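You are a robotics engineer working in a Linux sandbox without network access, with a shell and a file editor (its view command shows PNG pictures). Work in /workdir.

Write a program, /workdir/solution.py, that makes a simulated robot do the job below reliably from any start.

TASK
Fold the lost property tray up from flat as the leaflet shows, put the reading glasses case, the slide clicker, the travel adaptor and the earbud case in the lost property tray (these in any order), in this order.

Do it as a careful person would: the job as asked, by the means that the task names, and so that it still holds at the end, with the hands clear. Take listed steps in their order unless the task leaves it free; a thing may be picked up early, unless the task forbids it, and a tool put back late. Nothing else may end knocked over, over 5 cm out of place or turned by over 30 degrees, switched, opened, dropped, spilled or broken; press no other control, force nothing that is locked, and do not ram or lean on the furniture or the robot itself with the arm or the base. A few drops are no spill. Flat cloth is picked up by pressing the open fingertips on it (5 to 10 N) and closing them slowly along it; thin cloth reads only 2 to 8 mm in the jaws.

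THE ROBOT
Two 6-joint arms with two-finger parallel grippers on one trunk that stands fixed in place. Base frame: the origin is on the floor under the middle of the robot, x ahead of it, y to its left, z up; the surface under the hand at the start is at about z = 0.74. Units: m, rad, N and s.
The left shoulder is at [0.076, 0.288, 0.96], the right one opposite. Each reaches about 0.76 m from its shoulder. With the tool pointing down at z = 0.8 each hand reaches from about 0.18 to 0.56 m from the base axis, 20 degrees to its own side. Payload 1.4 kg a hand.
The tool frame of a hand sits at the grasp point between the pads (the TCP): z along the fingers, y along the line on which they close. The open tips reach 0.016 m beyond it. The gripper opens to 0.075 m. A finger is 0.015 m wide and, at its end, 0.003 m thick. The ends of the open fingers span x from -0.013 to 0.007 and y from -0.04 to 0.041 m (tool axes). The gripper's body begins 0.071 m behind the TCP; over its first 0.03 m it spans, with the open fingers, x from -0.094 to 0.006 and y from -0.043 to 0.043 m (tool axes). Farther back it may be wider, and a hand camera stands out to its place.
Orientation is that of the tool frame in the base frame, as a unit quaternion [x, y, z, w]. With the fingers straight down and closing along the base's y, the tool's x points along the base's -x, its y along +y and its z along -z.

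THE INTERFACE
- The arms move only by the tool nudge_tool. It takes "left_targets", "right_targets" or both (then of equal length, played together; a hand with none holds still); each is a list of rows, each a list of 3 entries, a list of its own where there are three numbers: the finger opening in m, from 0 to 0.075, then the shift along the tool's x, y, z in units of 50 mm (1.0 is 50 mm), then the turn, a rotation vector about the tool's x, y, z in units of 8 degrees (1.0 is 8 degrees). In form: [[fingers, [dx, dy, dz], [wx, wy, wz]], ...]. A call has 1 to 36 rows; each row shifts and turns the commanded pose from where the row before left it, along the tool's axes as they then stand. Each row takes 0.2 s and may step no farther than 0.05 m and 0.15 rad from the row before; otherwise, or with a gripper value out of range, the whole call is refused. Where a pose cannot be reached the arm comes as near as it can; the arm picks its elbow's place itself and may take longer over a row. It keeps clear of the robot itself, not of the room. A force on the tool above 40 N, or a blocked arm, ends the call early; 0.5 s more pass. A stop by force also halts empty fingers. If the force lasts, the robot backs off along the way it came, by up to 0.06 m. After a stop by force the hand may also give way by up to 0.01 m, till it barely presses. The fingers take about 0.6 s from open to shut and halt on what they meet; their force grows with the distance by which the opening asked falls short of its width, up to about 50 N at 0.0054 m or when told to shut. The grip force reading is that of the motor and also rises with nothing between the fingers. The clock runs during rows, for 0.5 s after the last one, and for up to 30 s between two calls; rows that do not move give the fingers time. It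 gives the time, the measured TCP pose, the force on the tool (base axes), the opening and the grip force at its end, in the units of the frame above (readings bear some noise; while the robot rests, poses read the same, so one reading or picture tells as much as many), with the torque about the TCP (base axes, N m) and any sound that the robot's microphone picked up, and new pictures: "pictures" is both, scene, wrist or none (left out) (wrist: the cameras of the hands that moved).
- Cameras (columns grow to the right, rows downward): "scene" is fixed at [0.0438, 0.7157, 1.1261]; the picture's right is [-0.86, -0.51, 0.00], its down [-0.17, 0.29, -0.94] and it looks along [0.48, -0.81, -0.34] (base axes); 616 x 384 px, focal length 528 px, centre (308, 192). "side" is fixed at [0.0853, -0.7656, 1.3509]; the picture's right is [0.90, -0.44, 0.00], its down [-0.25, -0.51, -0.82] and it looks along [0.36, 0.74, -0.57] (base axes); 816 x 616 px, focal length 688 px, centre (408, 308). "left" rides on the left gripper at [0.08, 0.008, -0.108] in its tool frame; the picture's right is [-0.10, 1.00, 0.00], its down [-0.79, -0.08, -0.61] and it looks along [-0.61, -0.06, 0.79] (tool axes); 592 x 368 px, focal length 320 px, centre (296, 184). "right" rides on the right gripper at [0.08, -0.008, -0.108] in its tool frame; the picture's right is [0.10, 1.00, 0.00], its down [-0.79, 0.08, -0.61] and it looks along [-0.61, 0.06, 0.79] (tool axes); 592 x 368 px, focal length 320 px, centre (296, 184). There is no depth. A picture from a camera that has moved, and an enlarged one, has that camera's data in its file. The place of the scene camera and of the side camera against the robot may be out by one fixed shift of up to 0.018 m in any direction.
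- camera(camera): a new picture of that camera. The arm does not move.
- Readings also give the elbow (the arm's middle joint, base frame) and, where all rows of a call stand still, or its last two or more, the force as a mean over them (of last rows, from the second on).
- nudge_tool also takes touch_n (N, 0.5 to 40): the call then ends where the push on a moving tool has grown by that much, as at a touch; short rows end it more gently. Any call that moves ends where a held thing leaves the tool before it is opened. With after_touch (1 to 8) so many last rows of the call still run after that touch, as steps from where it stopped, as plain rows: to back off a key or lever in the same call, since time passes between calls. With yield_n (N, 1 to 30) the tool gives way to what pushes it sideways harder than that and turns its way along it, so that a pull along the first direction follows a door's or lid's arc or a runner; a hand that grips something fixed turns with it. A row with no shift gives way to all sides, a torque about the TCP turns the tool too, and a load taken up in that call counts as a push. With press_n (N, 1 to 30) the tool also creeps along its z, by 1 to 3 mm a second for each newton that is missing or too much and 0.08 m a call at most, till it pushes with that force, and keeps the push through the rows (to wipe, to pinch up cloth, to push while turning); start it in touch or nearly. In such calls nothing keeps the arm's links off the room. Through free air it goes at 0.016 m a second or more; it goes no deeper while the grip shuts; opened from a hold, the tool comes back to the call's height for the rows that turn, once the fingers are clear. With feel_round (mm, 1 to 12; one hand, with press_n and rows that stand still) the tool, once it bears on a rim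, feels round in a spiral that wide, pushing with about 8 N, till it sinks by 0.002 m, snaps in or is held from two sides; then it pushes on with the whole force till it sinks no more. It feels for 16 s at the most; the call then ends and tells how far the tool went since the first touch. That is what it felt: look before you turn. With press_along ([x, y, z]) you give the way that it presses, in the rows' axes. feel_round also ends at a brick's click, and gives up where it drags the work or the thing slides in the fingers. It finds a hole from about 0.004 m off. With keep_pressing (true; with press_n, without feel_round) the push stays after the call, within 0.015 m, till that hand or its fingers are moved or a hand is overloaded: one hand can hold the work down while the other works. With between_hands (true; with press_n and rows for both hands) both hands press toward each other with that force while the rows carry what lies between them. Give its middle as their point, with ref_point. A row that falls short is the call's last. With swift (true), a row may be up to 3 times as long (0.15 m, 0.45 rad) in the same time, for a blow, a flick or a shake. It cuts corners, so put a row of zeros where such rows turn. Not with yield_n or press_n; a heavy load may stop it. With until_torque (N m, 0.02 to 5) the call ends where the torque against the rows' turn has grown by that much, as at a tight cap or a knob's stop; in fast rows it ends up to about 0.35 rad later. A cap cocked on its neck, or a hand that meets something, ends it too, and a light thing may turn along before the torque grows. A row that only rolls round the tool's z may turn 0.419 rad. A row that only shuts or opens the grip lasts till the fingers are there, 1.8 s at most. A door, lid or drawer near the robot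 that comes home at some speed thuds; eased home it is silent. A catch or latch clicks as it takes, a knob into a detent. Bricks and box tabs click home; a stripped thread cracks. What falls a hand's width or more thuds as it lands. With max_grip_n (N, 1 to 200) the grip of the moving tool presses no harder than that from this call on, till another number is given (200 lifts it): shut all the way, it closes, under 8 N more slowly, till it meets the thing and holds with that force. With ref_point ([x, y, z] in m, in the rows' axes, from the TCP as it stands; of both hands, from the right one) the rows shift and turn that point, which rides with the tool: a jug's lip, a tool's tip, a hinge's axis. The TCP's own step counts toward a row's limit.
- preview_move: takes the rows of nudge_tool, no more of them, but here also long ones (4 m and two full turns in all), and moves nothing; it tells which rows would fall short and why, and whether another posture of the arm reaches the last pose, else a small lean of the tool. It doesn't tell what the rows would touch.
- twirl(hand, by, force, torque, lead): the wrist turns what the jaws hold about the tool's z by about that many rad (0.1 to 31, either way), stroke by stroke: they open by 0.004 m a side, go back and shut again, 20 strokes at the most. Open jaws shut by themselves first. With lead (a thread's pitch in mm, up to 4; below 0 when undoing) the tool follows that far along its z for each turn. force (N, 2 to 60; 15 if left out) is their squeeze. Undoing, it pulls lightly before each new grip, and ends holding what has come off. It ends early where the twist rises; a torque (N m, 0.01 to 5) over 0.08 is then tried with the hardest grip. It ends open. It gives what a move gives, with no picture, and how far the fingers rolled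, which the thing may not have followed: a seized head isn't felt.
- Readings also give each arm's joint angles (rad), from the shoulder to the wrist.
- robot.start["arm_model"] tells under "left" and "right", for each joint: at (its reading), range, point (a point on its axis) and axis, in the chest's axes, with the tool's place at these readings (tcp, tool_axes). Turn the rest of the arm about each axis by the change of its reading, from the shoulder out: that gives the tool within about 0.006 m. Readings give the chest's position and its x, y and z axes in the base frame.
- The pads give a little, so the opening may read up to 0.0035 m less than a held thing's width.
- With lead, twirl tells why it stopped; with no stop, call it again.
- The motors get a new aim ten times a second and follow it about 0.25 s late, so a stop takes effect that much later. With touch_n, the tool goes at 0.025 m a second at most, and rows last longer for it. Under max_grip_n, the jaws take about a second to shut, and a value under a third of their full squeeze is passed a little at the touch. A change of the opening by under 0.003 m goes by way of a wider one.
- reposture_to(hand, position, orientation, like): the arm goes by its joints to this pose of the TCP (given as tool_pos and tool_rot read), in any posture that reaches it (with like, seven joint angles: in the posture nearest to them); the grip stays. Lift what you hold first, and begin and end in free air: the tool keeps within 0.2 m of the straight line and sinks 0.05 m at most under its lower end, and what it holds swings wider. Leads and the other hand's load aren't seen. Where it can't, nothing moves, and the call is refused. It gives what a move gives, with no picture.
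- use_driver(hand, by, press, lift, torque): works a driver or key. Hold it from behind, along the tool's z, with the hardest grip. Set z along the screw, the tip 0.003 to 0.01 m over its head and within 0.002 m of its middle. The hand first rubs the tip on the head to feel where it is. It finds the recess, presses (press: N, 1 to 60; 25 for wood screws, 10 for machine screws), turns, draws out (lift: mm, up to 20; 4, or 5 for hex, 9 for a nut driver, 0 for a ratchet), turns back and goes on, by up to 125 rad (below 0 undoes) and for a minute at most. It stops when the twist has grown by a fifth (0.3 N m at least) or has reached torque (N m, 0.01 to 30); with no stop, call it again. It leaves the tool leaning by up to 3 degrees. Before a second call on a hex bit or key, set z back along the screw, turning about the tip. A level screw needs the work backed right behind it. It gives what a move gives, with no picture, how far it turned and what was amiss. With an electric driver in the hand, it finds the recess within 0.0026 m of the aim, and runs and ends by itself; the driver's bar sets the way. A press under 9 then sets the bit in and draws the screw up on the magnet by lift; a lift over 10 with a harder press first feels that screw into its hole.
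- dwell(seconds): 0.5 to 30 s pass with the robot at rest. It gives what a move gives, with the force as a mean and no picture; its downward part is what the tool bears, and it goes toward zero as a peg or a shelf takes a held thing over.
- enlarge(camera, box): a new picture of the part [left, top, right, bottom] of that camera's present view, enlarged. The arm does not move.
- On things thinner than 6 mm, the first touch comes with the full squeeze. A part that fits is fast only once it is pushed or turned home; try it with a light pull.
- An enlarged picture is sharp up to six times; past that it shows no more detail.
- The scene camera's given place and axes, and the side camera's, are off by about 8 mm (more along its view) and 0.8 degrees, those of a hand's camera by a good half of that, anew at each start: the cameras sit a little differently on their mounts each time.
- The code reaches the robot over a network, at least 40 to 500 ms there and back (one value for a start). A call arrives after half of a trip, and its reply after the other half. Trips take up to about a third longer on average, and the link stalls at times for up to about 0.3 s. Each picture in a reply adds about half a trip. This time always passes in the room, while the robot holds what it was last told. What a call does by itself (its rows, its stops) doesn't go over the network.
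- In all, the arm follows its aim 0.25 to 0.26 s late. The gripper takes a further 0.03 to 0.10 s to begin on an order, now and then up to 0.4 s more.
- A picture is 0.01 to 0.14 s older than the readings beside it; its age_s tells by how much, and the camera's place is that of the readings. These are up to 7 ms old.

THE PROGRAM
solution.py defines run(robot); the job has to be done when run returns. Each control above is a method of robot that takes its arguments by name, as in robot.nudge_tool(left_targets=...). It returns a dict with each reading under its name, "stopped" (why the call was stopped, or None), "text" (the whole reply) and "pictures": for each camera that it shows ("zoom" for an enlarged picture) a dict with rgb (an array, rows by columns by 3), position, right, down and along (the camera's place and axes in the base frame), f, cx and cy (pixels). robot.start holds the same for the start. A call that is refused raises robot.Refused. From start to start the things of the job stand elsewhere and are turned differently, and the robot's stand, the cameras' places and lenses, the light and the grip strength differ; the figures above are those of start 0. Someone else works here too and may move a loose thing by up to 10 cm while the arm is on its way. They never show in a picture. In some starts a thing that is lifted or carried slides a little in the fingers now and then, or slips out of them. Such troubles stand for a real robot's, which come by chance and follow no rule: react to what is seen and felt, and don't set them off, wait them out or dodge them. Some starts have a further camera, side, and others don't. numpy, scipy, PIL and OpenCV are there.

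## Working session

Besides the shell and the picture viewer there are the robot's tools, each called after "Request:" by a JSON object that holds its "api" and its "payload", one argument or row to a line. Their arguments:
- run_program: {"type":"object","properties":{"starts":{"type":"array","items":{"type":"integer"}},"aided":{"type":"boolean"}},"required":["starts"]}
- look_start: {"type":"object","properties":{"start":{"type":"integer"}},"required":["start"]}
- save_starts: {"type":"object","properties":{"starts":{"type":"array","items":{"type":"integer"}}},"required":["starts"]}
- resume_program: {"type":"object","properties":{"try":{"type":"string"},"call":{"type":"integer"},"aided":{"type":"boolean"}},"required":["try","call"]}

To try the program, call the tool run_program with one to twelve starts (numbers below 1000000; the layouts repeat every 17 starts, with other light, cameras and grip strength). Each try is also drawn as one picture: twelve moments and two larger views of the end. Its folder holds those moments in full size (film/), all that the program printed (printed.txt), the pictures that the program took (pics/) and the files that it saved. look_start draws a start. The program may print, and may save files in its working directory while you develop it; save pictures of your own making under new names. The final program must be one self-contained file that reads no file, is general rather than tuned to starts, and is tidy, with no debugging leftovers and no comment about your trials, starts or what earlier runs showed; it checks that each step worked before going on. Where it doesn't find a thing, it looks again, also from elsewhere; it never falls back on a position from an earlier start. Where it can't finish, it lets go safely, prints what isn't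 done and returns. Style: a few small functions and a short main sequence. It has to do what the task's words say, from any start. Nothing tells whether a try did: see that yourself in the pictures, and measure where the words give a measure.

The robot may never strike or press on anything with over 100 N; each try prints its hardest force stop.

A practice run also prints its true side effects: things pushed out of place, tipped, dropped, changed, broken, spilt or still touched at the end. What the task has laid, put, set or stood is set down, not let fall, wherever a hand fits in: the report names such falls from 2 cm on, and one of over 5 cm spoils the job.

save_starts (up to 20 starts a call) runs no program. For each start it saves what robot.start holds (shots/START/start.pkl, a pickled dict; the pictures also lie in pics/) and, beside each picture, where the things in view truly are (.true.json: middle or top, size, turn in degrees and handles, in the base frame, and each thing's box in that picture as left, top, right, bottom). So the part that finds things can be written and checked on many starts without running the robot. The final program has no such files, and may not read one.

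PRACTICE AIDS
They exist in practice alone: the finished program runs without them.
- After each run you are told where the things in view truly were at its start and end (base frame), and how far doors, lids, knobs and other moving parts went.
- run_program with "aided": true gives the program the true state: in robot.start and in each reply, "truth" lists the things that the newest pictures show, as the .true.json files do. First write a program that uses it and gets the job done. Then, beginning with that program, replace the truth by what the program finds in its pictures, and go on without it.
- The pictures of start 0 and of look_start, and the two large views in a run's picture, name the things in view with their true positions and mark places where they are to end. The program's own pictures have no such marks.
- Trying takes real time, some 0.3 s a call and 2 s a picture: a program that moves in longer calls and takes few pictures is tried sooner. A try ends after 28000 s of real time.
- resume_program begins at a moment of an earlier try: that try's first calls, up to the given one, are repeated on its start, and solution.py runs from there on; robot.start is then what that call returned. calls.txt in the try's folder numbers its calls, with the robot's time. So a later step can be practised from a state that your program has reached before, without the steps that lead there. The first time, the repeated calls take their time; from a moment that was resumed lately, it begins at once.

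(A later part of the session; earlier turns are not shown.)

```bash
cd /workdir; wc -l dev/*.py; cat dev/b.sh; cat dev/l.sh; cat dev/core.py
```

```text
    14 dev/cal1.py
    35 dev/cal2.py
    24 dev/col.py
   217 dev/core.py
    63 dev/dbg.py
    14 dev/dims.py
    39 dev/dry.py
    24 dev/e1.py
    36 dev/e10.py
    23 dev/e11.py
    28 dev/e12.py
    37 dev/e13.py
    31 dev/e14.py
    25 dev/e15.py
    45 dev/e16.py
    86 dev/e17.py
    20 dev/e18.py
   111 dev/e19.py
    20 dev/e2.py
     7 dev/e20.py
    13 dev/e21.py
    35 dev/e22.py
    27 dev/e23.py
    27 dev/e24.py
    20 dev/e25.py
    21 dev/e26.py
    23 dev/e27.py
     8 dev/e28.py
     9 dev/e29.py
    13 dev/e3.py
     9 dev/e30.py
    25 dev/e31.py
     6 dev/e32.py
    27 dev/e33.py
    21 dev/e34.py
    34 dev/e35.py
    20 dev/e36.py
    10 dev/e37.py
    28 dev/e38.py
    22 dev/e39.py
    18 dev/e4.py
     8 dev/e40.py
     9 dev/e41.py
    10 dev/e42.py
    14 dev/e43.py
     4 dev/e44.py
    10 dev/e45.py
     7 dev/e46.py
     8 dev/e47.py
    14 dev/e48.py
    17 dev/e5.py
    15 dev/e6.py
    18 dev/e7.py
    28 dev/e8.py
    29 dev/e9.py
    51 dev/ends.py
   107 dev/flap.py
   288 dev/fold.py
    23 dev/kin.py
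    67 dev/lib0.py
    16 dev/mont.py
    14 dev/pair.py
    11 dev/push.py
    13 dev/reach.py
    10 dev/rect.py
    10 dev/summ.py
     5 dev/sv.py
    11 dev/t1.py
    12 dev/t10.py
    14 dev/t11.py
    36 dev/t2.py
    28 dev/t3.py
    20 dev/t4.py
     9 dev/t5.py
     8 dev/t6.py
     9 dev/t7.py
     5 dev/t8.py
    18 dev/t9.py
    44 dev/tips.py
    16 dev/top.py
    22 dev/trk.py
    15 dev/tt.py
   125 dev/vis.py
  2513 total
#!/bin/bash
cd /workdir; cat dev/vis.py dev/core.py dev/trk.py dev/dbg.py dev/fold.py dev/$1.py > solution.py; shift
for s in "$@"; do python3 dev/dry.py $s 2>&1 | tail -8 | cut -c1-200; done
#!/bin/bash
cd /workdir; R=$(ls -d runs/* | tail -1); [ -n "$3" ] && R=$(ls -d runs/*_start$3 | tail -1); echo $R; cut -c1-${W:-220} $R/log.txt; tail -5 $R/printed.txt; rm -f dev/m1.png; ls $R/z*.png >/dev/null 2>&1 && python3 dev/mont.py dev/m1.png ${1:-4} ${2:-400} $R/z*.png
DOWN=np.diag([-1.,1,-1]); JOINTS=[0,1,3,4,5,6]
SAG=np.radians([0,0.1,0.05,0.75,1.0,0]); LAG=np.radians([0.14,0.28,0.15,0.25,0.18,0.24])
def turn(axis,a):
    x,y,z=axis; K=np.array([[0,-z,y],[z,0,-x],[-y,x,0]]); return np.eye(3)+np.sin(a)*K+(1-np.cos(a))*K@K
def rotvec(R): return Rot.from_matrix(R).as_rotvec()
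def tool(yaw=0,tx=0,ty=0):
    """fingers down, camera looking along yaw, then leant so that the fingers point tx, ty degrees along x, y"""
    return rv(np.radians([ty,-tx,0]))@Rz(yaw)@DOWN
KP=np.array([76,76,76,10.5,10.5,11.]); FLEX=np.radians([0.1,0.1,0.05,0.75,1.0,0.5]); NOLOAD=np.zeros(6)
class Unreachable(Exception): pass
class Arm:
    def __init__(s,name,start):
        m=start['arm_model'][name]; s.name=name; s.side=1 if name=='left' else -1
        chest=np.array(start['chest position'])
        s.at=np.array(m['at'])[JOINTS]; s.lo,s.hi=np.array(m['range'])[JOINTS].T
        s.pts=np.array(m['point'])[JOINTS]+chest; ax=np.array(m['axis'])[JOINTS]; s.ax=ax/np.linalg.norm(ax,axis=1)[:,None]
        s.tcp=np.array(m['tcp'])+chest; s.axes=Rot.from_matrix(np.array(m['tool_axes']).T).as_matrix()
        s.err=np.zeros(12); s.read(start); s.gap=min(0.075,s.width); s.sync()
    def fk(s,q):
        R,t,P,A=np.eye(3),np.zeros(3),[],[]
        for p,a,d in zip(s.pts,s.ax,q-s.at):
            P.append(R@p+t); A.append(R@a); r=turn(a,d); t=t+R@(p-r@p); R=R@r
        return R@s.tcp+t,R@s.axes,np.array(P),np.array(A)
    def ik(s,p,R,q):
        for _ in range(30):
            a,B,P,A=s.fk(q); e=np.r_[p-a,0.2*rotvec(R@B.T)]
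            if e@e<1e-10: return q
            Jm=np.vstack([np.cross(A,a-P).T,0.2*A.T]); d=np.linalg.solve(Jm.T@Jm+1e-5*np.eye(6),Jm.T@e)
            q=q+d*min(1,0.4/np.abs(d).max())
        return None
    def sag(s,q):
        p,R,P,A=s.fk(q); tau=np.zeros(6)
        for c,m,j in(((P[1]+P[2])/2,1.4,2),((P[2]+P[3])/2,1.0,3),(P[4],0.8,4),(p+R@[-0.044,0,-0.11],0.9,6)):
            tau[:j]+=(A[:j]*np.cross(c-P[:j],[0,0,-9.8*m])).sum(1)
        return SAG*tau
    def read(s,r):
        n=s.name; s.seen=np.array(r[n+'_tool_pos']),Rot.from_quat(r[n+'_tool_rot']).as_matrix()
        q=np.array(r[n+'_joint angles'])[JOINTS]; k=s.ik(*s.seen,q); s.q=q if k is None else k
        s.width=r[n+'_finger_gap']; s.force=np.array(r[n+'_wrist_force'])
    def true(s):
        return s.fk(s.q+s.sag(s.q)+s.err[:6]-FLEX*KP*(s.qc+s.trim-s.q)*s.load.any())[:2]
    def sync(s): s.cmd=s.seen; s.qc=s.q; s.trim=np.zeros(6); s.load=NOLOAD; s.goal=s.true()
    def torques(s,q,load):
        p,R,P,A=s.fk(q); return np.cross(A,p-P)@load[:3]+A@load[3:]
    def fine(s,path):
        """the joint path in steps that fit a row"""
        out,last,pose=[],s.qc,s.cmd
        for q,gap in path:
            for n in range(1,99):
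                Q=[last+(q-last)*i/n for i in range(1,n+1)]; F=[pose]+[s.fk(k+s.trim) for k in Q]
                if all(np.linalg.norm(a[0]-b[0])<0.045 and np.linalg.norm(rotvec(a[1].T@b[1]))<0.14 for a,b in zip(F,F[1:])): break
            out+=[(k,gap) for k in Q]; last,pose=q,F[-1]
        return out
    def joints(s,p,R,q=None,margin=0.02,load=NOLOAD):
        q=s.ik(p,R,s.qc if q is None else q)
        if q is None: return None
        q=q-s.err[:6]-s.sag(q)+(1/KP+FLEX)*s.torques(q,load)
        return q if (q>s.lo+margin).all() and (q<s.hi-margin).all() else None
    def nearest(s,p,R,q,load=NOLOAD):
        """the joints that come nearest to a pose out of reach"""
        lo,hi=s.lo+0.06,s.hi-0.06; q=np.clip(q+s.err[:6]+s.sag(q),lo,hi)
        for _ in range(40):
            a,B,P,A=s.fk(q); e=np.r_[p-a,0.06*rotvec(R@B.T)]; J=np.vstack([np.cross(A,a-P).T,0.06*A.T]); pull=J.T@e
            J[:,((q<=lo)&(pull<0))|((q>=hi)&(pull>0))]=0; q=np.clip(q+np.linalg.solve(J.T@J+3e-4*np.eye(6),J.T@e),lo,hi)
        if np.linalg.norm(e)>0.025: raise Unreachable(f'the {s.name} hand cannot reach {np.round(p,3)}')
        print('NEAR',where(),(e*1e3).round()) if np.linalg.norm(e)>0.004 else 0
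        return np.clip(q-s.err[:6]-s.sag(q)+(1/KP+FLEX)*s.torques(q,load),s.lo+0.02,s.hi-0.02)
def between(a,b,f): return a[0]+f*(b[0]-a[0]),rv(f*rotvec(b[1]@a[1].T))@a[1]
STIFF=[]
class Rig:
    def __init__(s,robot):
        s.robot=robot; s.r=robot.start; s.left,s.right=s.arms=[Arm(n,robot.start) for n in('left','right')]
        s.pose=None; s.stops=s.clicks=0; s.ang={}; s.truth={}; s.note(s.r)
    def note(s,r):
        for t in r.get('truth',[]): s.truth[t['name'].replace('lost property tray','').strip() or 'tray']=t
    def W(s,x,y,z): return np.array([s.pose[0],s.pose[1],TABLE])+Rz(s.pose[2])@[x,y,z]
    def local(s,p): return Rz(-s.pose[2])@(p-[s.pose[0],s.pose[1],TABLE])
    def at(s,x,y,z,R,gap=None,off=(0,0,0.016),push=(0,0,0),twist=(0,0,0)):
        T=Rz(s.pose[2]); R=T@R; F=T@push; return s.W(x,y,z)-R@off,R,gap,np.r_[F,T@twist+np.cross(R@off,F)]
    def path(s,arm,ways,step,ang):
        a,g,q,la,out=arm.goal,arm.gap,arm.qc,arm.load,[]
        for w in ways:
            b=(a[0] if w[0] is None else np.array(w[0],float),a[1] if w[1] is None else w[1]); gg=g if w[2] is None else w[2]
            lb=w[3] if len(w)>3 else NOLOAD
            n=max(1,int(np.ceil(max(np.linalg.norm(lb-la)/3.5,np.linalg.norm(lb[3:]-la[3:])/0.4,np.linalg.norm(b[0]-a[0])/step,np.linalg.norm(rotvec(b[1]@a[1].T))/ang))))
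            for i in range(1,n+1):
                aim,load=between(a,b,i/n),la+(lb-la)*i/n; k=arm.joints(*aim,q,load=load); q=arm.nearest(*aim,q,load) if k is None else k
                out.append((q,gg))
            a,g,la=b,gg,lb
        return out,(a,la)
    def play(s,paths,hold=0,**kw):
        paths={a:a.fine(p) for a,p in paths.items()}; n=max(map(len,paths.values()))+hold; rows={}
        for arm,path in paths.items():
            rows[arm]=[]
            for q,g in path+path[-1:]*(n-len(path)):
                p,R=arm.cmd; arm.cmd=arm.fk(q+arm.trim)[:2]; arm.qc=q; arm.gap=g
                rows[arm].append([float(np.clip(g,0,0.075)),(R.T@(arm.cmd[0]-p)/0.05).round(6).tolist(),(rotvec(R.T@arm.cmd[1])/np.radians(8)).round(6).tolist()])
        pics=kw.pop('pictures','none')
        for i in range(0,n,36):
            before=[a.force.round().astype(int).tolist() for a in s.arms]; q0={a:a.q for a in s.arms}
            s.r=s.robot.nudge_tool(**{a.name+'_targets':r[i:i+36] for a,r in rows.items()},pictures=pics if i+36>=n else 'none',**kw); s.note(s.r)
            for a in s.arms: a.read(s.r); STIFF.append(np.r_[a.qc+a.trim-a.q,a.torques(a.q,np.r_[a.force,s.r[a.name+'_wrist_torque']])])
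            short=[k for k in s.r if 'out of reach' in k or 'short' in k]
            if 'heard' in s.r: print('SOUND',s.r['heard']); s.clicks+=str(s.r['heard']).count('click')
            if s.r['stopped'] or short:
                print('STOP',(s.r['stopped'] or '').split('): ')[-1][:22],where(),before,(s.r['stopped'] or '')[:0]+s.r['text'][s.r['text'].find('row'):][:12],*[s.r[k].split(':')[1][:34] for k in short])
                if 'blocked (hand' in (s.r['stopped'] or ''):
                    w=s.r['stopped'].split(); a=s.left if 'left' in w[4] else s.right; k=paths[a][min(i+int(w[3])-1,len(paths[a])-1)][0] if a in paths else a.qc; A,B=a.fk(k),a.fk(q0[a])
                    print('  LAG',round(np.linalg.norm(A[0]-B[0])*1e3),np.degrees(np.linalg.norm(rotvec(A[1].T@B[1]))).round(1),np.degrees(k-q0[a]).round())
                for a in s.arms: a.sync()
                s.stops+=1
                return False
        return True
    def go(s,plans,step=0.03,ang=0.11,**kw):
        paths={}; goals={}
        for arm,w in plans.items(): paths[arm],goals[arm]=s.path(arm,[w] if isinstance(w,tuple) else w,step,ang)
        for arm in goals: arm.goal,arm.load=goals[arm]
        return s.play(paths,**kw)
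    def swing(s,plans,**kw):
        """by the joints, through free air"""
        paths={}
        for arm,(p,R,g,*_) in plans.items():
            q=arm.joints(p,R)
            if q is None: q=arm.nearest(p,R,arm.qc)
            arm.trim=np.zeros(6); arm.load=NOLOAD; g=arm.gap if g is None else g
            paths[arm]=[(q,g)]; arm.goal=np.array(p,float),R
        return s.play(paths,**kw)
    def settle(s,arms,tol=0.001,tries=3):
        for _ in range(tries):
            todo=[a for a in arms if np.linalg.norm(a.fk(a.q)[0]-a.fk(a.qc)[0])>tol]
            if not todo: break
            for a in todo: a.trim=np.clip(a.trim+a.qc-a.q,-0.012,0.012)
            s.play({a:[(a.qc,a.gap)] for a in todo})
    def shot(s,arm):
        r=s.r if arm.name in s.r.get('pictures',{}) else s.robot.camera(camera=arm.name); s.note(r)
        pic=r['pictures'][arm.name]; pic.update(arm=arm,q=arm.q,gap=arm.width,sag=arm.sag(arm.q),tool=arm.fk(arm.q)[:2]); return pic
def hand_cam(pic,err,slack=np.zeros(6)):
    """the true tool pose and camera pose of a hand's picture"""
    p0,R0=pic['tool']; c,C=cam_of(pic); p,R=pic['arm'].fk(pic['q']+pic['sag']+err[:6]+slack)[:2]
    return (p,R),(p+R@(R0.T@(c-p0)+err[6:9]),R@rv(err[9:])@R0.T@C)
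def find_tip(rgb,uv,w=45):
    x0,y0=int(uv[0]-w),int(uv[1]-w); v=rgb[y0:y0+2*w+15,x0:x0+2*w].max(2).astype(np.float32)
    v=cv2.resize(v,None,fx=3,fy=3,interpolation=cv2.INTER_LINEAR)
    n,lab=cv2.connectedComponents((v<62).astype(np.uint8)); low=lab[-1][lab[-1]>0]
    if not len(low): return None
    ys,xs=np.nonzero(lab==np.bincount(low).argmax()); top=ys.min()
    if top<9 or top>len(v)-30 or np.ptp(xs[ys<top+24])>45: return None
    cx=int(xs[ys<top+9].mean()); col=v[top-9:top+15,cx]; mid=(col[0]+col[-1])/2
    y=top-9+np.interp(-mid,-np.minimum.accumulate(col),np.arange(24))
    return np.array([x0+(xs[(ys>y+3)&(ys<y+9)].mean()-1)/3,y0+(y-1)/3])
def tip_marks(pics):
    out=[]
    for sg in(1,-1):
        P=np.array([0.0055,sg*(pics[0]['gap']/2+0.0015),0.0155]); p,R=pics[0]['tool']
        T=find_tip(np.percentile([k['rgb'] for k in pics],65,axis=0),proj(pics[0],cam_of(pics[0]),p+R@P))
        if T is not None and np.isfinite(T).all(): out.append((P,T))
    return out
def coarse_blank(pics,ang={},cams=None):
    cell=0.005; X,Y=np.meshgrid(np.arange(0,0.95,cell),np.arange(-0.65,0.65,cell),indexing='ij')
    Rs,ts=frames(np.zeros(3),ang); polys=[PANELS[k][3]@R.T+t for k,R,t in zip(NAMES,Rs,ts)]
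    P=np.stack([X,Y,0*X+np.vstack(polys)[:,2].mean()*0.6+0.4*TABLE],-1); vote=np.zeros(X.shape,np.float32)
    for pic in pics:
        card,table=classify(pic)[:2]; cam=hand_cam(pic,pic['err'])[1] if 'err' in pic else cam_of(pic); uv=proj(pic,cam,P).astype(np.float32)
        vote+=cv2.remap(card.astype(np.float32)-table,uv[...,0],uv[...,1],cv2.INTER_LINEAR)*((P-cam[0])@cam[1][:,2]>0.05)
    best=(-1e9,)
    for psi in range(-90,90,2):
        m=np.zeros((121,121),np.uint8)
        for k in polys: cv2.fillPoly(m,[((k@Rz(psi).T)[:,1::-1]/cell+60).round().astype(np.int32)],1)
        t=2*m.astype(np.float32)-cv2.dilate(m,np.ones((13,13),np.uint8))
        _,v,_,(j,i)=cv2.minMaxLoc(cv2.filter2D(vote,-1,t,borderType=cv2.BORDER_CONSTANT)); best=max(best,(v,X[i,j],Y[i,j],psi))
    return np.array(best[1:],float)
ERR_SD=np.r_[.008,.015,.015,.05,.035,.035,[.005]*3,[.009]*3]; SLACK_SD=np.radians([.15,.1,.1,.3,.3,.25])
def calibrate(g,pics):
    marks={a:tip_marks([p for p in pics if p['arm'] is a]) for a in g.arms}
    def part(x,p): i=3+12*g.arms.index(p['arm']); return x[i:i+12]
    def model(x):
        return (*frames(x[:3],{}),[hand_cam(p,part(x,p),x[27+6*i:33+6*i] if len(x)>27 else 0)[1] for i,p in enumerate(pics)])
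    def extra(x):
        out=[]
        for a in g.arms:
            p=next(k for k in pics if k['arm'] is a); (t,R),cam=hand_cam(p,part(x,p))
            out+=[(proj(p,cam,t+R@P)-uv)/0.7 for P,uv in marks[a]]
        return np.concatenate(out+[[]])
    sd=np.r_[.02,.02,4,ERR_SD,ERR_SD]; x0=np.r_[g.pose,np.zeros(24)]
    x,info=fit(pics,model,x0,sd,(45,45,30,20,12),extra=extra)
    pad=np.zeros(6*len(pics))
    x,info=fit(pics,model,np.r_[x,pad],np.r_[sd,np.tile(SLACK_SD,len(pics))],(8,4),np.r_[x0,pad],extra)
    g.pose=x[:3]
    for i,a in enumerate(g.arms): a.err=x[3+12*i:15+12*i]; a.goal=a.true()
    print('CAL',g.pose,info['inl'],info['tot'],round(info['rms'],2),[len(m) for m in marks.values()])
    learn_looks(g.arms,pics,*model(x))
def learn_looks(arms,pics,Rs,ts,cams):
    """the card's tint in each hand's camera, and the part of its picture that the open gripper fills"""
    for a in arms:
        mine=[(p,c) for p,c in zip(pics,cams) if p['arm'] is a]
        a.tint=np.median(np.concatenate([np.dstack(tints(p['rgb'])[:2])[(cover(p,c,Rs,ts)>0)&classify(p)[0]] for p,c in mine]),axis=0)
        a.blind=cv2.dilate((np.max([tints(p['rgb'])[2] for p,_ in mine],axis=0)<100).astype(np.uint8),np.ones((9,9),np.uint8))>0
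def view(arm,target,dist,yaw,lean):
    """tool pose whose camera, lean degrees off straight down, has target in the clear part of its picture"""
    R=Rz(yaw)@rv([0,np.radians(20-lean),0])@DOWN
    return np.array(target)-R@(np.array([0.08,0,-0.108])+dist*np.array([-np.sin(0.35),0,np.cos(0.35)])),R,0.075
def home(arm): return np.array([0.27,0.3*arm.side,0.96]),DOWN,0.075
def reachable_view(arm,target,dist,yaw,leans):
    for d in(dist,dist-0.03,dist-0.06):
        for lean in leans:
            v=view(arm,target,d,yaw,lean)
            if v[0][2]>TABLE+0.1 and v[0][0]>0.17 and arm.joints(*v[:2],arm.at,0.08) is not None: return v
def survey(g):
    g.pose=coarse_blank(list(g.robot.start['pictures'].values()))
    g.swing({a:home(a) for a in g.arms}); pics=[]
    for a in g.arms:
        for x,y,dist,yaw in((0,0.13,0.34,-5),(0,0.05,0.33,-45),(0,0.1,0.3,-85),(-0.03,0.17,0.26,-45),(0.04,0.17,0.26,10)):
            v=reachable_view(a,g.W(x,y*a.side,0),dist,yaw*a.side,(10,20,30,40,50))
            if v: g.swing({a:v},hold=2,pictures='wrist'); pics.append(g.shot(a))
        g.swing({a:home(a)})
    g.calpics=pics
    return calibrate(g,pics)
```

```bash
cd /workdir; cat dev/fold.py
```

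```text
sin=lambda a:np.sin(np.radians(a)); cos=lambda a:np.cos(np.radians(a))
UP=np.array([0,0,1.])
def rise(g,A,dz,**kw): g.go({A:(A.goal[0]+[0,0,dz],A.goal[1],None)},**kw)
def tip(g,A,off):
    p,R=A.true(); return g.local(p+R@np.array(off))
class Edge:
    def __init__(s,g,A,hinge,out,key,pitch=0):
        s.pitch=rv([0,np.radians(pitch),0]); s.L=[]
        s.g,s.A,s.hinge,s.out,s.key=g,A,np.array([*hinge,0]),np.array([*out,0.]),key
        s.yaw=-90*A.side if out[0] else 0; s.inner=-np.sign(tool(s.yaw)[:,1]@s.out)
    def __call__(s,d,z,roll,gap,w=None,down=0,M=0,inw=0):
        return s.g.at(*(s.hinge-d*s.out+z*UP),tool(s.yaw,*roll*s.out[:2])@s.pitch,gap,(0.005,s.inner*(gap if w is None else w)/2,0.016),-inw*s.out-down*UP,M*np.cross(s.out,UP))
    def depth(s): return (s.hinge-tip(s.g,s.A,(0,s.inner*s.A.width/2,0.016)))@s.out
    def roll(s): return np.degrees(np.arcsin((s.A.true()[1]@s.pitch.T)[:,2]@Rz(s.g.pose[2])@s.out))
    def brief(s): return brief(s.g,s.A,s.key)
def B(P):
    A=P.A; return f"{ang(P.g,P.key):.0f}/{A.width*1e3:.0f}/{P.g.r[A.name+'_grip_force']:.0f}"
def step(P,w,**kw):
    ok=P.g.go({P.A:w},**kw); anchor(P); return ok
def seize(P,rest,spans,d=0.008,N=21):
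    """one fingertip against the crease, the other pad against the free edge"""
    g,A=P.g,P.A; flat=rest<4; r0=-4 if flat else 0; w0=min(0.075,spans[0]+0.018); z=0.018+0.053*sin(max(rest,0)); P.r=0; stops=g.stops
    g.swing({A:P(d,z+0.05,r0+5,w0)},max_grip_n=200); step(P,P(d,z,r0,w0),hold=1); g.settle([A]); step(P,P(d,0.008,r0,w0))
    step(P,P(d,0.004,r0,w0,down=8,M=-0.25*flat),step=0.01); step(P,lean(P,0,w0,N,0.016 if flat else 0.003))
    for span in spans:
        if g.stops>stops: return False
        ws=np.linspace(A.gap,span-0.0048,int((A.gap-span+0.0048)/0.0033)+1)[1:]
        step(P,[lean(P,0,w,N,0.22*w if flat else 0.003,w=w) for w in ws],hold=2,max_grip_n=10); P.L.append(B(P))
        if g.r[A.name+'_grip_force']>7: break
    step(P,lean(P,0,0,N,0.008 if flat else 0),hold=2,max_grip_n=11); P.L.append(B(P))
    return g.stops==stops and (rest>20 or A.width>spans[-1]-0.007)
def roll(P,top,least,stride=10,N=21):
    g,A=P.g,P.A; R=P.base[1]
    while P.r<top:
        rs=np.minimum(P.r+np.arange(2.5,stride+1,2.5),top); P.r=r=rs[-1]; P.base=P.base[0],R
        ok=step(P,[lean(P,k,0,N-min(k/4,9),-0.005-0.0002*k,1,w=A.width) for k in np.unique(rs)],ang=0.08,hold=1,max_grip_n=min(10+r/5,15+r/100)); P.L.append(B(P))
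        if not ok or A.width<least: return False
    return True
def release(P):
    g,A=P.g,P.A; anchor(P); r=max(P.roll(),0)
    step(P,lean(P,-r*0.3,0.075,min(12,-A.load[2]),w=0.07),ang=0.13,hold=1,max_grip_n=200); step(P,lean(P,-r*0.4,0.075,3))
    g.go({A:(A.goal[0]+[0,0,0.06],A.goal[1],0.075)}); print(P.key,A.name[0],*P.L); P.L=[]
def overfold(P,top):
    g,A=P.g,P.A
    for _ in range(5):
        if not 0.008<A.width<0.045: break
        step(P,lean(P,0,0,12,-0.005,w=max(A.width-0.006,0)),hold=2,max_grip_n=26); P.L.append('c'+B(P))
    if not 0.001<A.width<0.008: return release(P)
    P.L+=crease(P,P.roll(),top); g.go({A:P(0.02,0.012,-5,0.05)},hold=2,max_grip_n=200); rise(g,A,0.06); print(P.key,A.name[0],*P.L); P.L=[]
def crease(P,r,top):
    g,A=P.g,P.A
    L=[]
    while r<top:
        anchor(P); step=min(16,top-r); r+=step
        base=P.base[0]; P.base=base,P(0,0,r-step,0)[1]
        g.go({A:lean(P,step,0,12,-0.042-0.00035*r)},max_grip_n=200,ang=0.07); L.append(B(P))
    g.robot.dwell(seconds=15 if P.key=='F' else 30); L.append(B(P)); anchor(P); P.base=P.base[0],P(0,0,r,0)[1]
    g.go({A:[lean(P,10-r,0,8,-0.02),lean(P,-10-r,0,4)]}); L.append(B(P))
    return L
class Failed(Exception): pass
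def photo(g,A,w):
    g.swing({A:w},hold=2,pictures='wrist'); pic=g.shot(A); pic['err']=A.err; return pic
def overview(g,A,x=0):
    for dist,lean in((0.31,45),(0.29,38),(0.27,30),(0.24,22)):
        for yaw in(-90,-75,-60,-40):
            w=view(A,g.W(x,0.15*A.side,0.02),dist,g.pose[2]+yaw*A.side,lean)
            if A.joints(*w[:2],A.at,0.08) is not None: return photo(g,A,w)
    return photo(g,A,home(A))
def observe(g,pics,joints=(),guesses=((),)):
    miss,pose,ang=refine(pics,g.pose,g.ang,joints,guesses)[:3]
    if miss>0.07:
        m,p,a=refine(pics,coarse_blank(pics,g.ang),g.ang,joints,guesses,reaches=(45,30,18,9,4))[:3]; print('SEARCH',round(miss,3),round(m,3))
        if m<miss: miss,pose,ang=m,p,a
    g.pose,g.ang=pose,ang; keepshots(g,pics)
    return miss
def glance(P,joint,guesses):
    g,A=P.g,P.A; wide=overview(g,A,P.hinge[0]/2); observe(g,[wide],[joint],[(k,) for k in guesses]); rest=g.ang[joint]
    w=P(0.016,0.03+0.053*sin(max(rest,0)),0,0.075)
    if A.joints(*w[:2]) is None or rest>64: return rest
    g.swing({A:P(0.03,0.08,6,0.075)})
    miss=observe(g,[wide,photo(g,A,w)],[joint],[(rest,)]); rest=g.ang[joint]
    if DEBUG or abs(rest-ang(g,P.key))>5 or miss>0.04: print(f'  seen {rest:.1f}/{ang(g,P.key):.1f} miss {miss:.3f}',g.pose.round(3),state(g).split('|')[1][:15])
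    return rest
def finger(g,A,x,y,z,push=0):
    """the shut fingertips on a point of the tray, leant away from the shoulder as far as the reach asks"""
    p=g.W(x,y,z); way=(p-A.pts[1])[:2]; far=np.linalg.norm(way); tilt=np.clip(200*(far-0.38),0,35)*way/far
    R=tool(-15*A.side,tilt[0],tilt[1]-8*A.side); return p-R@[0,0,0.016],R,0.004,np.r_[0,0,-push,0,0,0]
def drag(g,target):
    """slides the tray under the fingertips of both hands"""
    start=g.pose.copy(); d=target-start; x=np.clip(0.42-start[0],-0.055,0); spot={A:(x,0.1*A.side) for A in g.arms}
    g.swing({A:finger(g,A,*spot[A],0.1) for A in g.arms},max_grip_n=200)
    g.go({A:[finger(g,A,*spot[A],0.012),finger(g,A,*spot[A],0.003,9)] for A in g.arms},step=0.02)
    spot={A:tip(g,A,(0,0,0.016)) for A in g.arms}; n=int(np.ceil(max(np.linalg.norm(d[:2])/0.025,abs(d[2])/8))); bias={A:np.zeros(6) for A in g.arms}
    for i in range(1,n+1):
        g.pose=start+d*i/n; follow(g,{A:finger(g,A,*spot[A],9) for A in g.arms},bias,0.005 if i==n else 0.012,8)
    g.go({A:(*A.true(),None) for A in g.arms}); g.go({A:(A.goal[0]+[0,0,0.09],A.goal[1],None) for A in g.arms}); g.swing({A:home(A) for A in g.arms})
def centre(g,A,x,slack=0.011):
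    for _ in range(3):
        target=np.array([x,np.clip(g.pose[1],-0.04,0.04),0])
        if (np.abs(target-g.pose)<[slack,0.02,5]).all(): return
        g.swing({A:home(A)}); drag(g,target); observe(g,[overview(g,A)]); print('drag',target,g.pose.round(3))
    if abs(target[0]-g.pose[0])>slack+0.003: raise Failed('drag')
def ear(g,A,a,top=152):
    b=A.side; key='e'+('F' if a>0 else 'N')+('L' if b>0 else 'R'); w=max(g.ang['wall',a],50); l=0.055; start=g.ang.get(('ear',a,b),0)
    def P(phi,gap,z=0.03,out=0):
        yaw=b*(90-phi) if a<0 else -b*(90-phi)
        return g.at(a*(0.0765+out-l*sin(phi)),b*(0.12+l*cos(phi)),z,tool(np.clip(yaw*b,-100,78)*b),gap)
    out=0.038*cos(w)/sin(w); g.swing({A:P(start,0.05,0.12,out)}); phi=start+8
    ok=g.go({A:P(start,0.05,0.03,out)},hold=1) and g.go({A:P(phi,0,0.03,out/2)},hold=4) and 0.001<A.width<0.007; L=[brief(g,A,key)]
    if ok:
        g.go({A:[P(p,0) for p in np.linspace(phi,top,9)[1:]]},ang=0.13); L.append(brief(g,A,key)); phi=88; g.ang['ear',a,b]=75
        g.go({A:[P(p,0) for p in(130,110,88)]},ang=0.13)
    g.go({A:P(phi,0.03,0.03,out/2)},hold=1); g.go({A:P(phi,0.03,0.11)})
    print(key,' '.join(L),'->',ang(g,key)); return ok
def follow(g,aims,bias,tol=0.0025,tries=3,cap=10):
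    """to the aims, pushing more or less till the hands are there; bias keeps the extra push"""
    for k in range(tries):
        was={A:A.true()[0] for A in aims}; g.go({A:(p,R,gap,load+bias[A]) for A,(p,R,gap,load) in aims.items()},step=0.015); done=True
        for A,w in aims.items():
            now=A.true()[0]; miss=w[0]-now; far=np.linalg.norm(miss); t,_,P,X=A.fk(A.q); J=np.cross(X,t-P).T
            if far<tol: continue
            gain=max(0.8,0.008/far) if np.linalg.norm(now-was[A])<0.0015 else 0.8; done=False
            bias[A][:3]=np.clip(bias[A][:3]+gain*np.linalg.solve(J/KP@J.T,miss),-cap,cap)
        if done: break
    if DEBUG: print('   follow',k,[(bias[A][:3].round(1).tolist(),((w[0]-A.true()[0])*1e3).round().tolist()) for A,w in aims.items()])
    return done
DEBUG=0
def look(g,A,joints,guesses):
    miss=observe(g,[overview(g,A)],joints,guesses); g.swing({A:home(A)})
    print('look',round(miss,3),g.pose.round(3),[round(g.ang[j]) for j in joints],state(g).split('|')[1][:15])
def anchor(P):
    p,R=P.A.true(); P.base=p+R@[0.005,P.inner*P.A.width/2,0.016],R; P.w=P.A.width
def lean(P,roll,gap,down,at=0,inw=0,w=None,shift=0):
    """from the anchored pose: rolled about the inner tip, pressing at a point that far outside it"""
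    out=Rz(P.g.pose[2])@P.out; axis=np.cross(out,UP); I,R0=P.base; R=rv(axis*np.radians(roll))@R0
    off=np.array([0.005,P.inner*(P.w if w is None else w)/2,0.016]); F=-inw*out-down*UP
    return I+shift*out-R@off,R,gap,np.r_[F,np.cross(R@off+at*out,F)]
PEEK=0
class Holder:
    """one hand's shut fingertips pressed on the tray's floor"""
    def __init__(s,g,B,x,y,n=19,R=None,side=0):
        s.g,s.B=g,B; H=lambda z,n=0:g.at(x,y,z,tool(0,12,-27*B.side) if R is None else R,0.002,push=(side*(n>5),0,-n)); s.load=H(0,n)[3]
        g.swing({B:H(0.1)},max_grip_n=200); g.go({B:H(0.018)}); g.go({B:H(0.004,3)},step=0.005); s.press()
    def press(s):
        if not s.B.load.any() or s.B.load[2]>s.load[2]+1: s.g.go({s.B:(*s.B.true(),None,s.load)})
    def leave(s):
        g,B=s.g,s.B; g.go({B:(*B.true(),None)}); rise(g,B,0.1)
class Flap:
    """poses of the outer fingertip at one flap, in mm outward from its crease and up from the table"""
    def __init__(s,holder,A,hinge,out,ks,pitch=0):
        s.holder,s.g,s.A,s.ks,s.pitch=holder,holder.g,A,ks,pitch; s.hinge,s.out=np.array([*hinge,0]),np.array([*out,0.]); s.axis=np.cross(s.out,UP)
        s.yaw=-90*A.side if out[0] else 0; s.outer=np.sign(tool(s.yaw)[:,1]@s.out); s.bias=np.zeros(6); s.dz=1.5; s.b=A.side; s.x=0.005*bool(out[0])
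    def __call__(s,u,z,lean,gap,inw=0,down=0,M=0):
        R=tool(s.yaw,*-lean*s.out[:2])@rv([0,-np.radians(s.pitch),0])
        p,R,gap,load=s.g.at(*(s.hinge+u/1e3*s.out+(z+s.dz)/1e3*UP),R,gap/1e3,(s.x,s.outer*gap/2e3,0.016),-inw*s.out-down*UP,M*s.axis)
        return p,R,gap,load+s.bias
    def tip(s):
        q=(tip(s.g,s.A,(s.x,s.outer*s.A.width/2,0.016))-s.hinge)*1e3; return q@s.out,q[2]-s.dz
    def log(s,k=''):
        g,A=s.g,s.A; g.note(g.robot.camera(camera='scene')) if PEEK else 0; u,z=s.tip(); f=Rz(-g.pose[2])@s.bias[:3]; lean=-np.degrees(np.arcsin((A.true()[1]@rv([0,np.radians(s.pitch),0]))[:,2]@Rz(g.pose[2])@s.out))
        d=g.local(np.array(g.truth['tray']['centre']))*1e3; e=s.ks[0][-1]
        print(f' {k} ({u:.0f},{z:.0f},{lean:.0f}) g{A.width*1e3:.0f} b({-f@s.out:.0f},{-f[2]:.0f})',*[round(ang(g,k)) for k in s.ks],'|',*[round(ang(g,k)) for k in('F','N','eF'+e,'eN'+e) if e in'LR' and ang(g,'F')>1],f'y{d@s.out:.0f}',f"{(g.truth['tray']['yaw']-g.pose[2])%180-90:.0f}")
    def go(s,*ways,tag='',**kw):
        s.holder.press(); ok=s.g.go({s.A:[s(*w) for w in ways]},**kw)
        if tag: s.log(tag)
        return ok
    def run(s,*ways,tol=0.004,tries=3,cap=4,log=1):
        """through the ways, pushing more or less till the hand is at each"""
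        A=s.A
        for w in ways:
            for _ in range(tries):
                was=A.true()[0]; s.go(w,step=0.015); now=A.true()[0]; miss=s(*w)[0]-now; far=np.linalg.norm(miss)
                if far<tol: break
                t,_,P,X=A.fk(A.q); J=np.cross(X,t-P).T; gain=max(0.8,0.008/far) if np.linalg.norm(now-was)<0.0015 else 0.8
                s.bias[:3]=np.clip(s.bias[:3]+gain*np.linalg.solve(J/KP@J.T,miss),-cap,cap)
            if log or w is ways[-1]: s.log(tuple(int(k) for k in w[:2]))
    def zoom(s,name): zoom(s.g,s.g.W(0,0.13*s.b,0.05),0.15,name,'side' if s.b<0 else 'scene')
def end_flap(holder,A): return Flap(holder,A,(0,0.1233*A.side),(0,A.side),[k+('L' if A.side>0 else 'R') for k in'oti'])
def arc(r,th,lean,gap,along,across): return r*cos(th),r*sin(th),lean,gap,along*cos(th)+across*sin(th),along*sin(th)-across*cos(th)
def land(E,r,lean,gap):
    E.g.swing({E.A:E(r+12,60,lean,gap)},max_grip_n=200); E.go((r+11,12,lean,gap)); E.go((r+10,0,lean,gap,0,3),(r+10,0,lean,gap,0,9),step=0.004); E.dz+=E.tip()[1]
def slide_in(E,r,H,lean,gap,tag='in'):
    E.go(*[(r,0,lean,gap,h,v) for h,v in((H,8),(H,8),(H+1,7),(H+1,5),(H+1,5),(H,3))],step=0.01,hold=1,tag=tag)
    return E.tip()[0]>r-15
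def lever(g,a,rest,top=54,H=5.5,lean=4):
    """holds one long wall down and lifts the blank by the other's edge"""
    A,B=g.arms[::a]; holder=Holder(g,B,-0.096*a,0.02*B.side,17,tool(-90*B.side,3*a)@rv([0,np.radians(-22 if a>0 else -32),0]))
    E=Flap(holder,A,(-0.0765*a,0.03*A.side),(a,0),['N','F'] if a>0 else['F','N'],28 if a>0 else 20); r=153+52.8*cos(rest); F=lambda th:0.5+0.03*th
    if rest<6: land(E,r,lean,65); ok=slide_in(E,r,H,lean,65)
    else: g.swing({A:E(r+14,60,lean,65)}); E.go((r+14,8,lean,65),(r+12,2,lean,65,0,3),step=0.015); E.go((r,2,lean,65,H-1,3),hold=2,tag='in'); ok=True
    for ths in((5,10,16),(24,32),(40,47,top)):
        ok=ok and E.go(*[arc(r-1-th/20,th,lean,65,H-th/100,F(th)) for th in ths],step=0.014,tag=ths[-1]) and np.hypot(*E.tip())>r-17
    if ok: E.go(*[arc(r-3,th,lean,65,2,0) for th in(44,34,26)],arc(r+22,20,lean,65,0,0),tag='back')
    u,z=E.tip(); E.go((u,z+20,lean,65),(max(u,170),z+50,lean,65)); holder.leave(); print(state(g))
def start_walls(g):
    keys=[('wall',-1),('wall',1)]; x=np.clip(g.pose[0],0.395,0.43); A=g.arms[int(g.pose[1]<0)]
    for _ in range(7):
        centre(g,A,x,0.015); near,far=[g.ang.get(k,0) for k in keys]
        if min(near,far)>10: return
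        a=1 if near<6 or near<far else -1
        lever(g,a,far if a>0 else near); g.swing({B:home(B) for B in g.arms}); look(g,A,keys,[(near,far),(18,far) if a>0 else(near,18)])
    raise Failed('levers')
def wall(g,A,a):
    P=Edge(g,A,(a*0.0765,0.095*A.side),(a,0),'F' if a>0 else 'N',-15 if a>0 else -25); x=0.39 if a>0 else 0.405
    for i in range(8):
        centre(g,A,x,0.015); rest=glance(P,('wall',a),(15,30,50,75)); top=62 if a>0 else 48
        if rest>64: print(P.key,'done',rest); return
        if abs(g.pose[0]-x)>0.02: continue
        while top>30 and A.joints(*P(0,0.003,top,0)[:2],load=P(0,0.003,top,0,0,14,0.7)[3]) is None: top-=2
        held=seize(P,rest,[0.0528*cos(rest)+0.001],N=19)
        if held: roll(P,top,0.044 if rest<17 else 0.02,16,19)
        overfold(P,top) if held and rest>27 else release(P)
    raise Failed('wall')
def ears(g):
    L,R=g.arms
    for A,B in((L,R),(R,L)):
        keys=[('ear',a,A.side) for a in(-1,1)]
        for _ in range(5):
            centre(g,A,0.405,0.02); look(g,A,keys,[(i,j) for i in(0,75) for j in(0,75)]); todo=[k for k in keys if g.ang[k]<62]
            if not todo: break
            stops=g.stops; holder=Holder(g,B,0,0.045*B.side,13)
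            for k in todo:
                if g.stops>stops or not ear(g,A,k[1]): break
            holder.leave(); g.swing({a:home(a) for a in g.arms})
        else: raise Failed('ears')
def buckle(E,H=6.5,lean=10):
    """lifts the end by its edge and folds it back at the wall top"""
    land(E,116,lean,60)
    if not slide_in(E,109.7,6,lean,60): return False
    E.hinge=E.hinge+E.out*(E.tip()[0]-114.5)/1e3
    if not(E.go(arc(113,9,lean,60,H,1),arc(112,16,lean,60,H,0.5),step=0.01,tag=18) and np.hypot(*E.tip())>100): return False
    if not(E.go(arc(108,22,lean,60,H,0),arc(101,27,8,60,H,-0.5),step=0.01,tag=35) and np.hypot(*E.tip())>86): return False
    E.go((66,50,4,60,3,2),step=0.01,tag=47)
    E.go((48,52,6,60,3,3),step=0.01,tag=60)
    E.go((35,43,10,60,2,4),step=0.01,hold=3,tag=70)
    E.go((50,56,8,60),(66,58,8,60),(100,52,25,50),(94,20,42,36))
    return True
def raise_end(E):
    E.go((72,3,42,36),(69,0,42,36,0,6),step=0.01,tag='land'); E.go((57,0,42,36,5,4),(57,0,42,36,6,2),step=0.01,hold=1,tag='wedge')
    E.go(arc(58,10,42,36,6,2),arc(57,22,42,44,5,3),step=0.01,tag=22)
    E.go(arc(55,34,40,54,3,3),arc(53,48,34,60,0,3),step=0.012,tag=48)
    E.run(arc(52,68,22,60,0,2.5),(6,50,6,62,2.5),tries=2,cap=1.5,tol=0.003)
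    E.bias[:]=0; E.go((30,62,4,62),(62,75,4,70),(70,122,4,70),tag='back')
def roll_end(E):
    g,A,b=E.g,E.A,E.b; E.pitch=10
    W=lambda u,z,H=0,V=0,gap=54:(u+gap,z,0,gap,H,V,V*gap/1e3)
    E.go(W(70,118),W(70,82),W(30,82),tag='round')
    E.go(W(-4,80,0.7,0.7),W(-27,65,0.5,2),step=0.015,tag=35)
    E.run(W(-37,49,0,4,46),tries=2,tol=0.003,cap=2)
    E.run(W(-36,35,0,5,41),W(-34,18,0,5,38),tries=2,cap=3)
    E.go(W(-33,3,0,5,37),hold=2,step=0.01,tag='floor')
    return seat(E)
def seat(E):
    """pinches the inner wall home and draws it down till its tabs click"""
    g,A=E.g,E.A; clicks=g.clicks
    if E.tip()[1]>14: return False
    for _ in range(2):
        if E.go(*[(3,3,0,k,0,3,0.25) for k in(32,27,22)if k<A.width*1e3],(3,3,0,18,0,3,0.25),hold=1,tag=22): break
    for _ in range(2):
        if E.go((3,3,0,0,0,3,0.1),hold=5,tag='hard'): break
    mid=E.tip()[0]-A.width*500; E.bias[:]=0
    if not 0.006<A.width<0.012: return False
    for z,n in((22,7),(30,10),(20,12)):
        if g.clicks>=clicks+2: break
        E.go((mid+9,6,0,18),hold=2,max_grip_n=200); E.go((mid+9,z,0,18)); E.go((mid,z,0,0),hold=7,max_grip_n=n,tag='light')
        for v in(12,18,23,27): E.go((mid,z-5,0,0,0,v),hold=1,step=0.004,tag=v)
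        E.go((mid,z-5,0,0,0,3)); E.go((mid+9,z-5,0,18),hold=2,max_grip_n=200)
    if g.clicks<clicks+2: return False
    E.go((mid+9,8,0,18),hold=2); E.go((mid+9,70,0,18)); E.go((mid-3,68,0,1),hold=2); E.go((mid-3,55,0,1,0,3),(mid-3,52,0,1,0,24),step=0.005,hold=2,tag='press'); E.go((mid-3,60,0,1))
    return True
def prime(g,A,a=-1,tilt=22):
    """tips the tray by a long wall onto its end flap, so that the flap's edge stays off the table"""
    b=A.side; W=lambda z,gap:g.at(a*0.079,b*(0.083+z/7),z,tool(-90*b)@rv([0,-0.14,0]),gap)
    g.swing({A:W(0.09,0.045)},max_grip_n=200); ok=g.go({A:W(0.018,0.045)},hold=1) and g.go({A:W(0.018,0)},hold=4) and 0.001<A.width<0.007
    if ok:
        p,R=A.true(); c=g.W(0,b*0.1233,0); axis=Rz(g.pose[2])@[-b,0,0]
        def way(k): r=rv(axis*np.radians(k)); return c+r@(p-c),r@R,0,np.r_[0,0,-0.55*min(k,15),axis*0.035*min(k,15)]
        g.go({A:[way(k) for k in(0,8,16,tilt)]},ang=0.06,hold=2); g.note(g.robot.camera(camera='scene')); print('tipped',state(g))
        g.go({A:[way(k) for k in(12,6,3,1,0)]},ang=0.06,hold=1)
    g.go({A:(*A.true(),0.03)},hold=2); rise(g,A,0.08); g.note(g.robot.camera(camera='scene')); print('primed',ok,state(g))
def end(g,A,B):
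    keys=[(k,A.side) for k in('outer','top','inner')]
    for i in range(3):
        prime(g,A); g.ang[keys[0]]=4; Hd=Holder(g,B,0,0.045*B.side,16); E=end_flap(Hd,A); ok=buckle(E)
        if ok: raise_end(E); done=roll_end(E); g.ang.update(zip(keys,(90,85,95) if done else (50,53,50))); print('DONE',done)
        E.bias[:]=0; u,z=E.tip(); E.go((u,z+20,0,A.gap*1e3),(u,max(z+50,110),0,A.gap*1e3),max_grip_n=200)
        Hd.leave(); g.swing({a:home(a) for a in g.arms}); print(state(g))
        if ok: break
```

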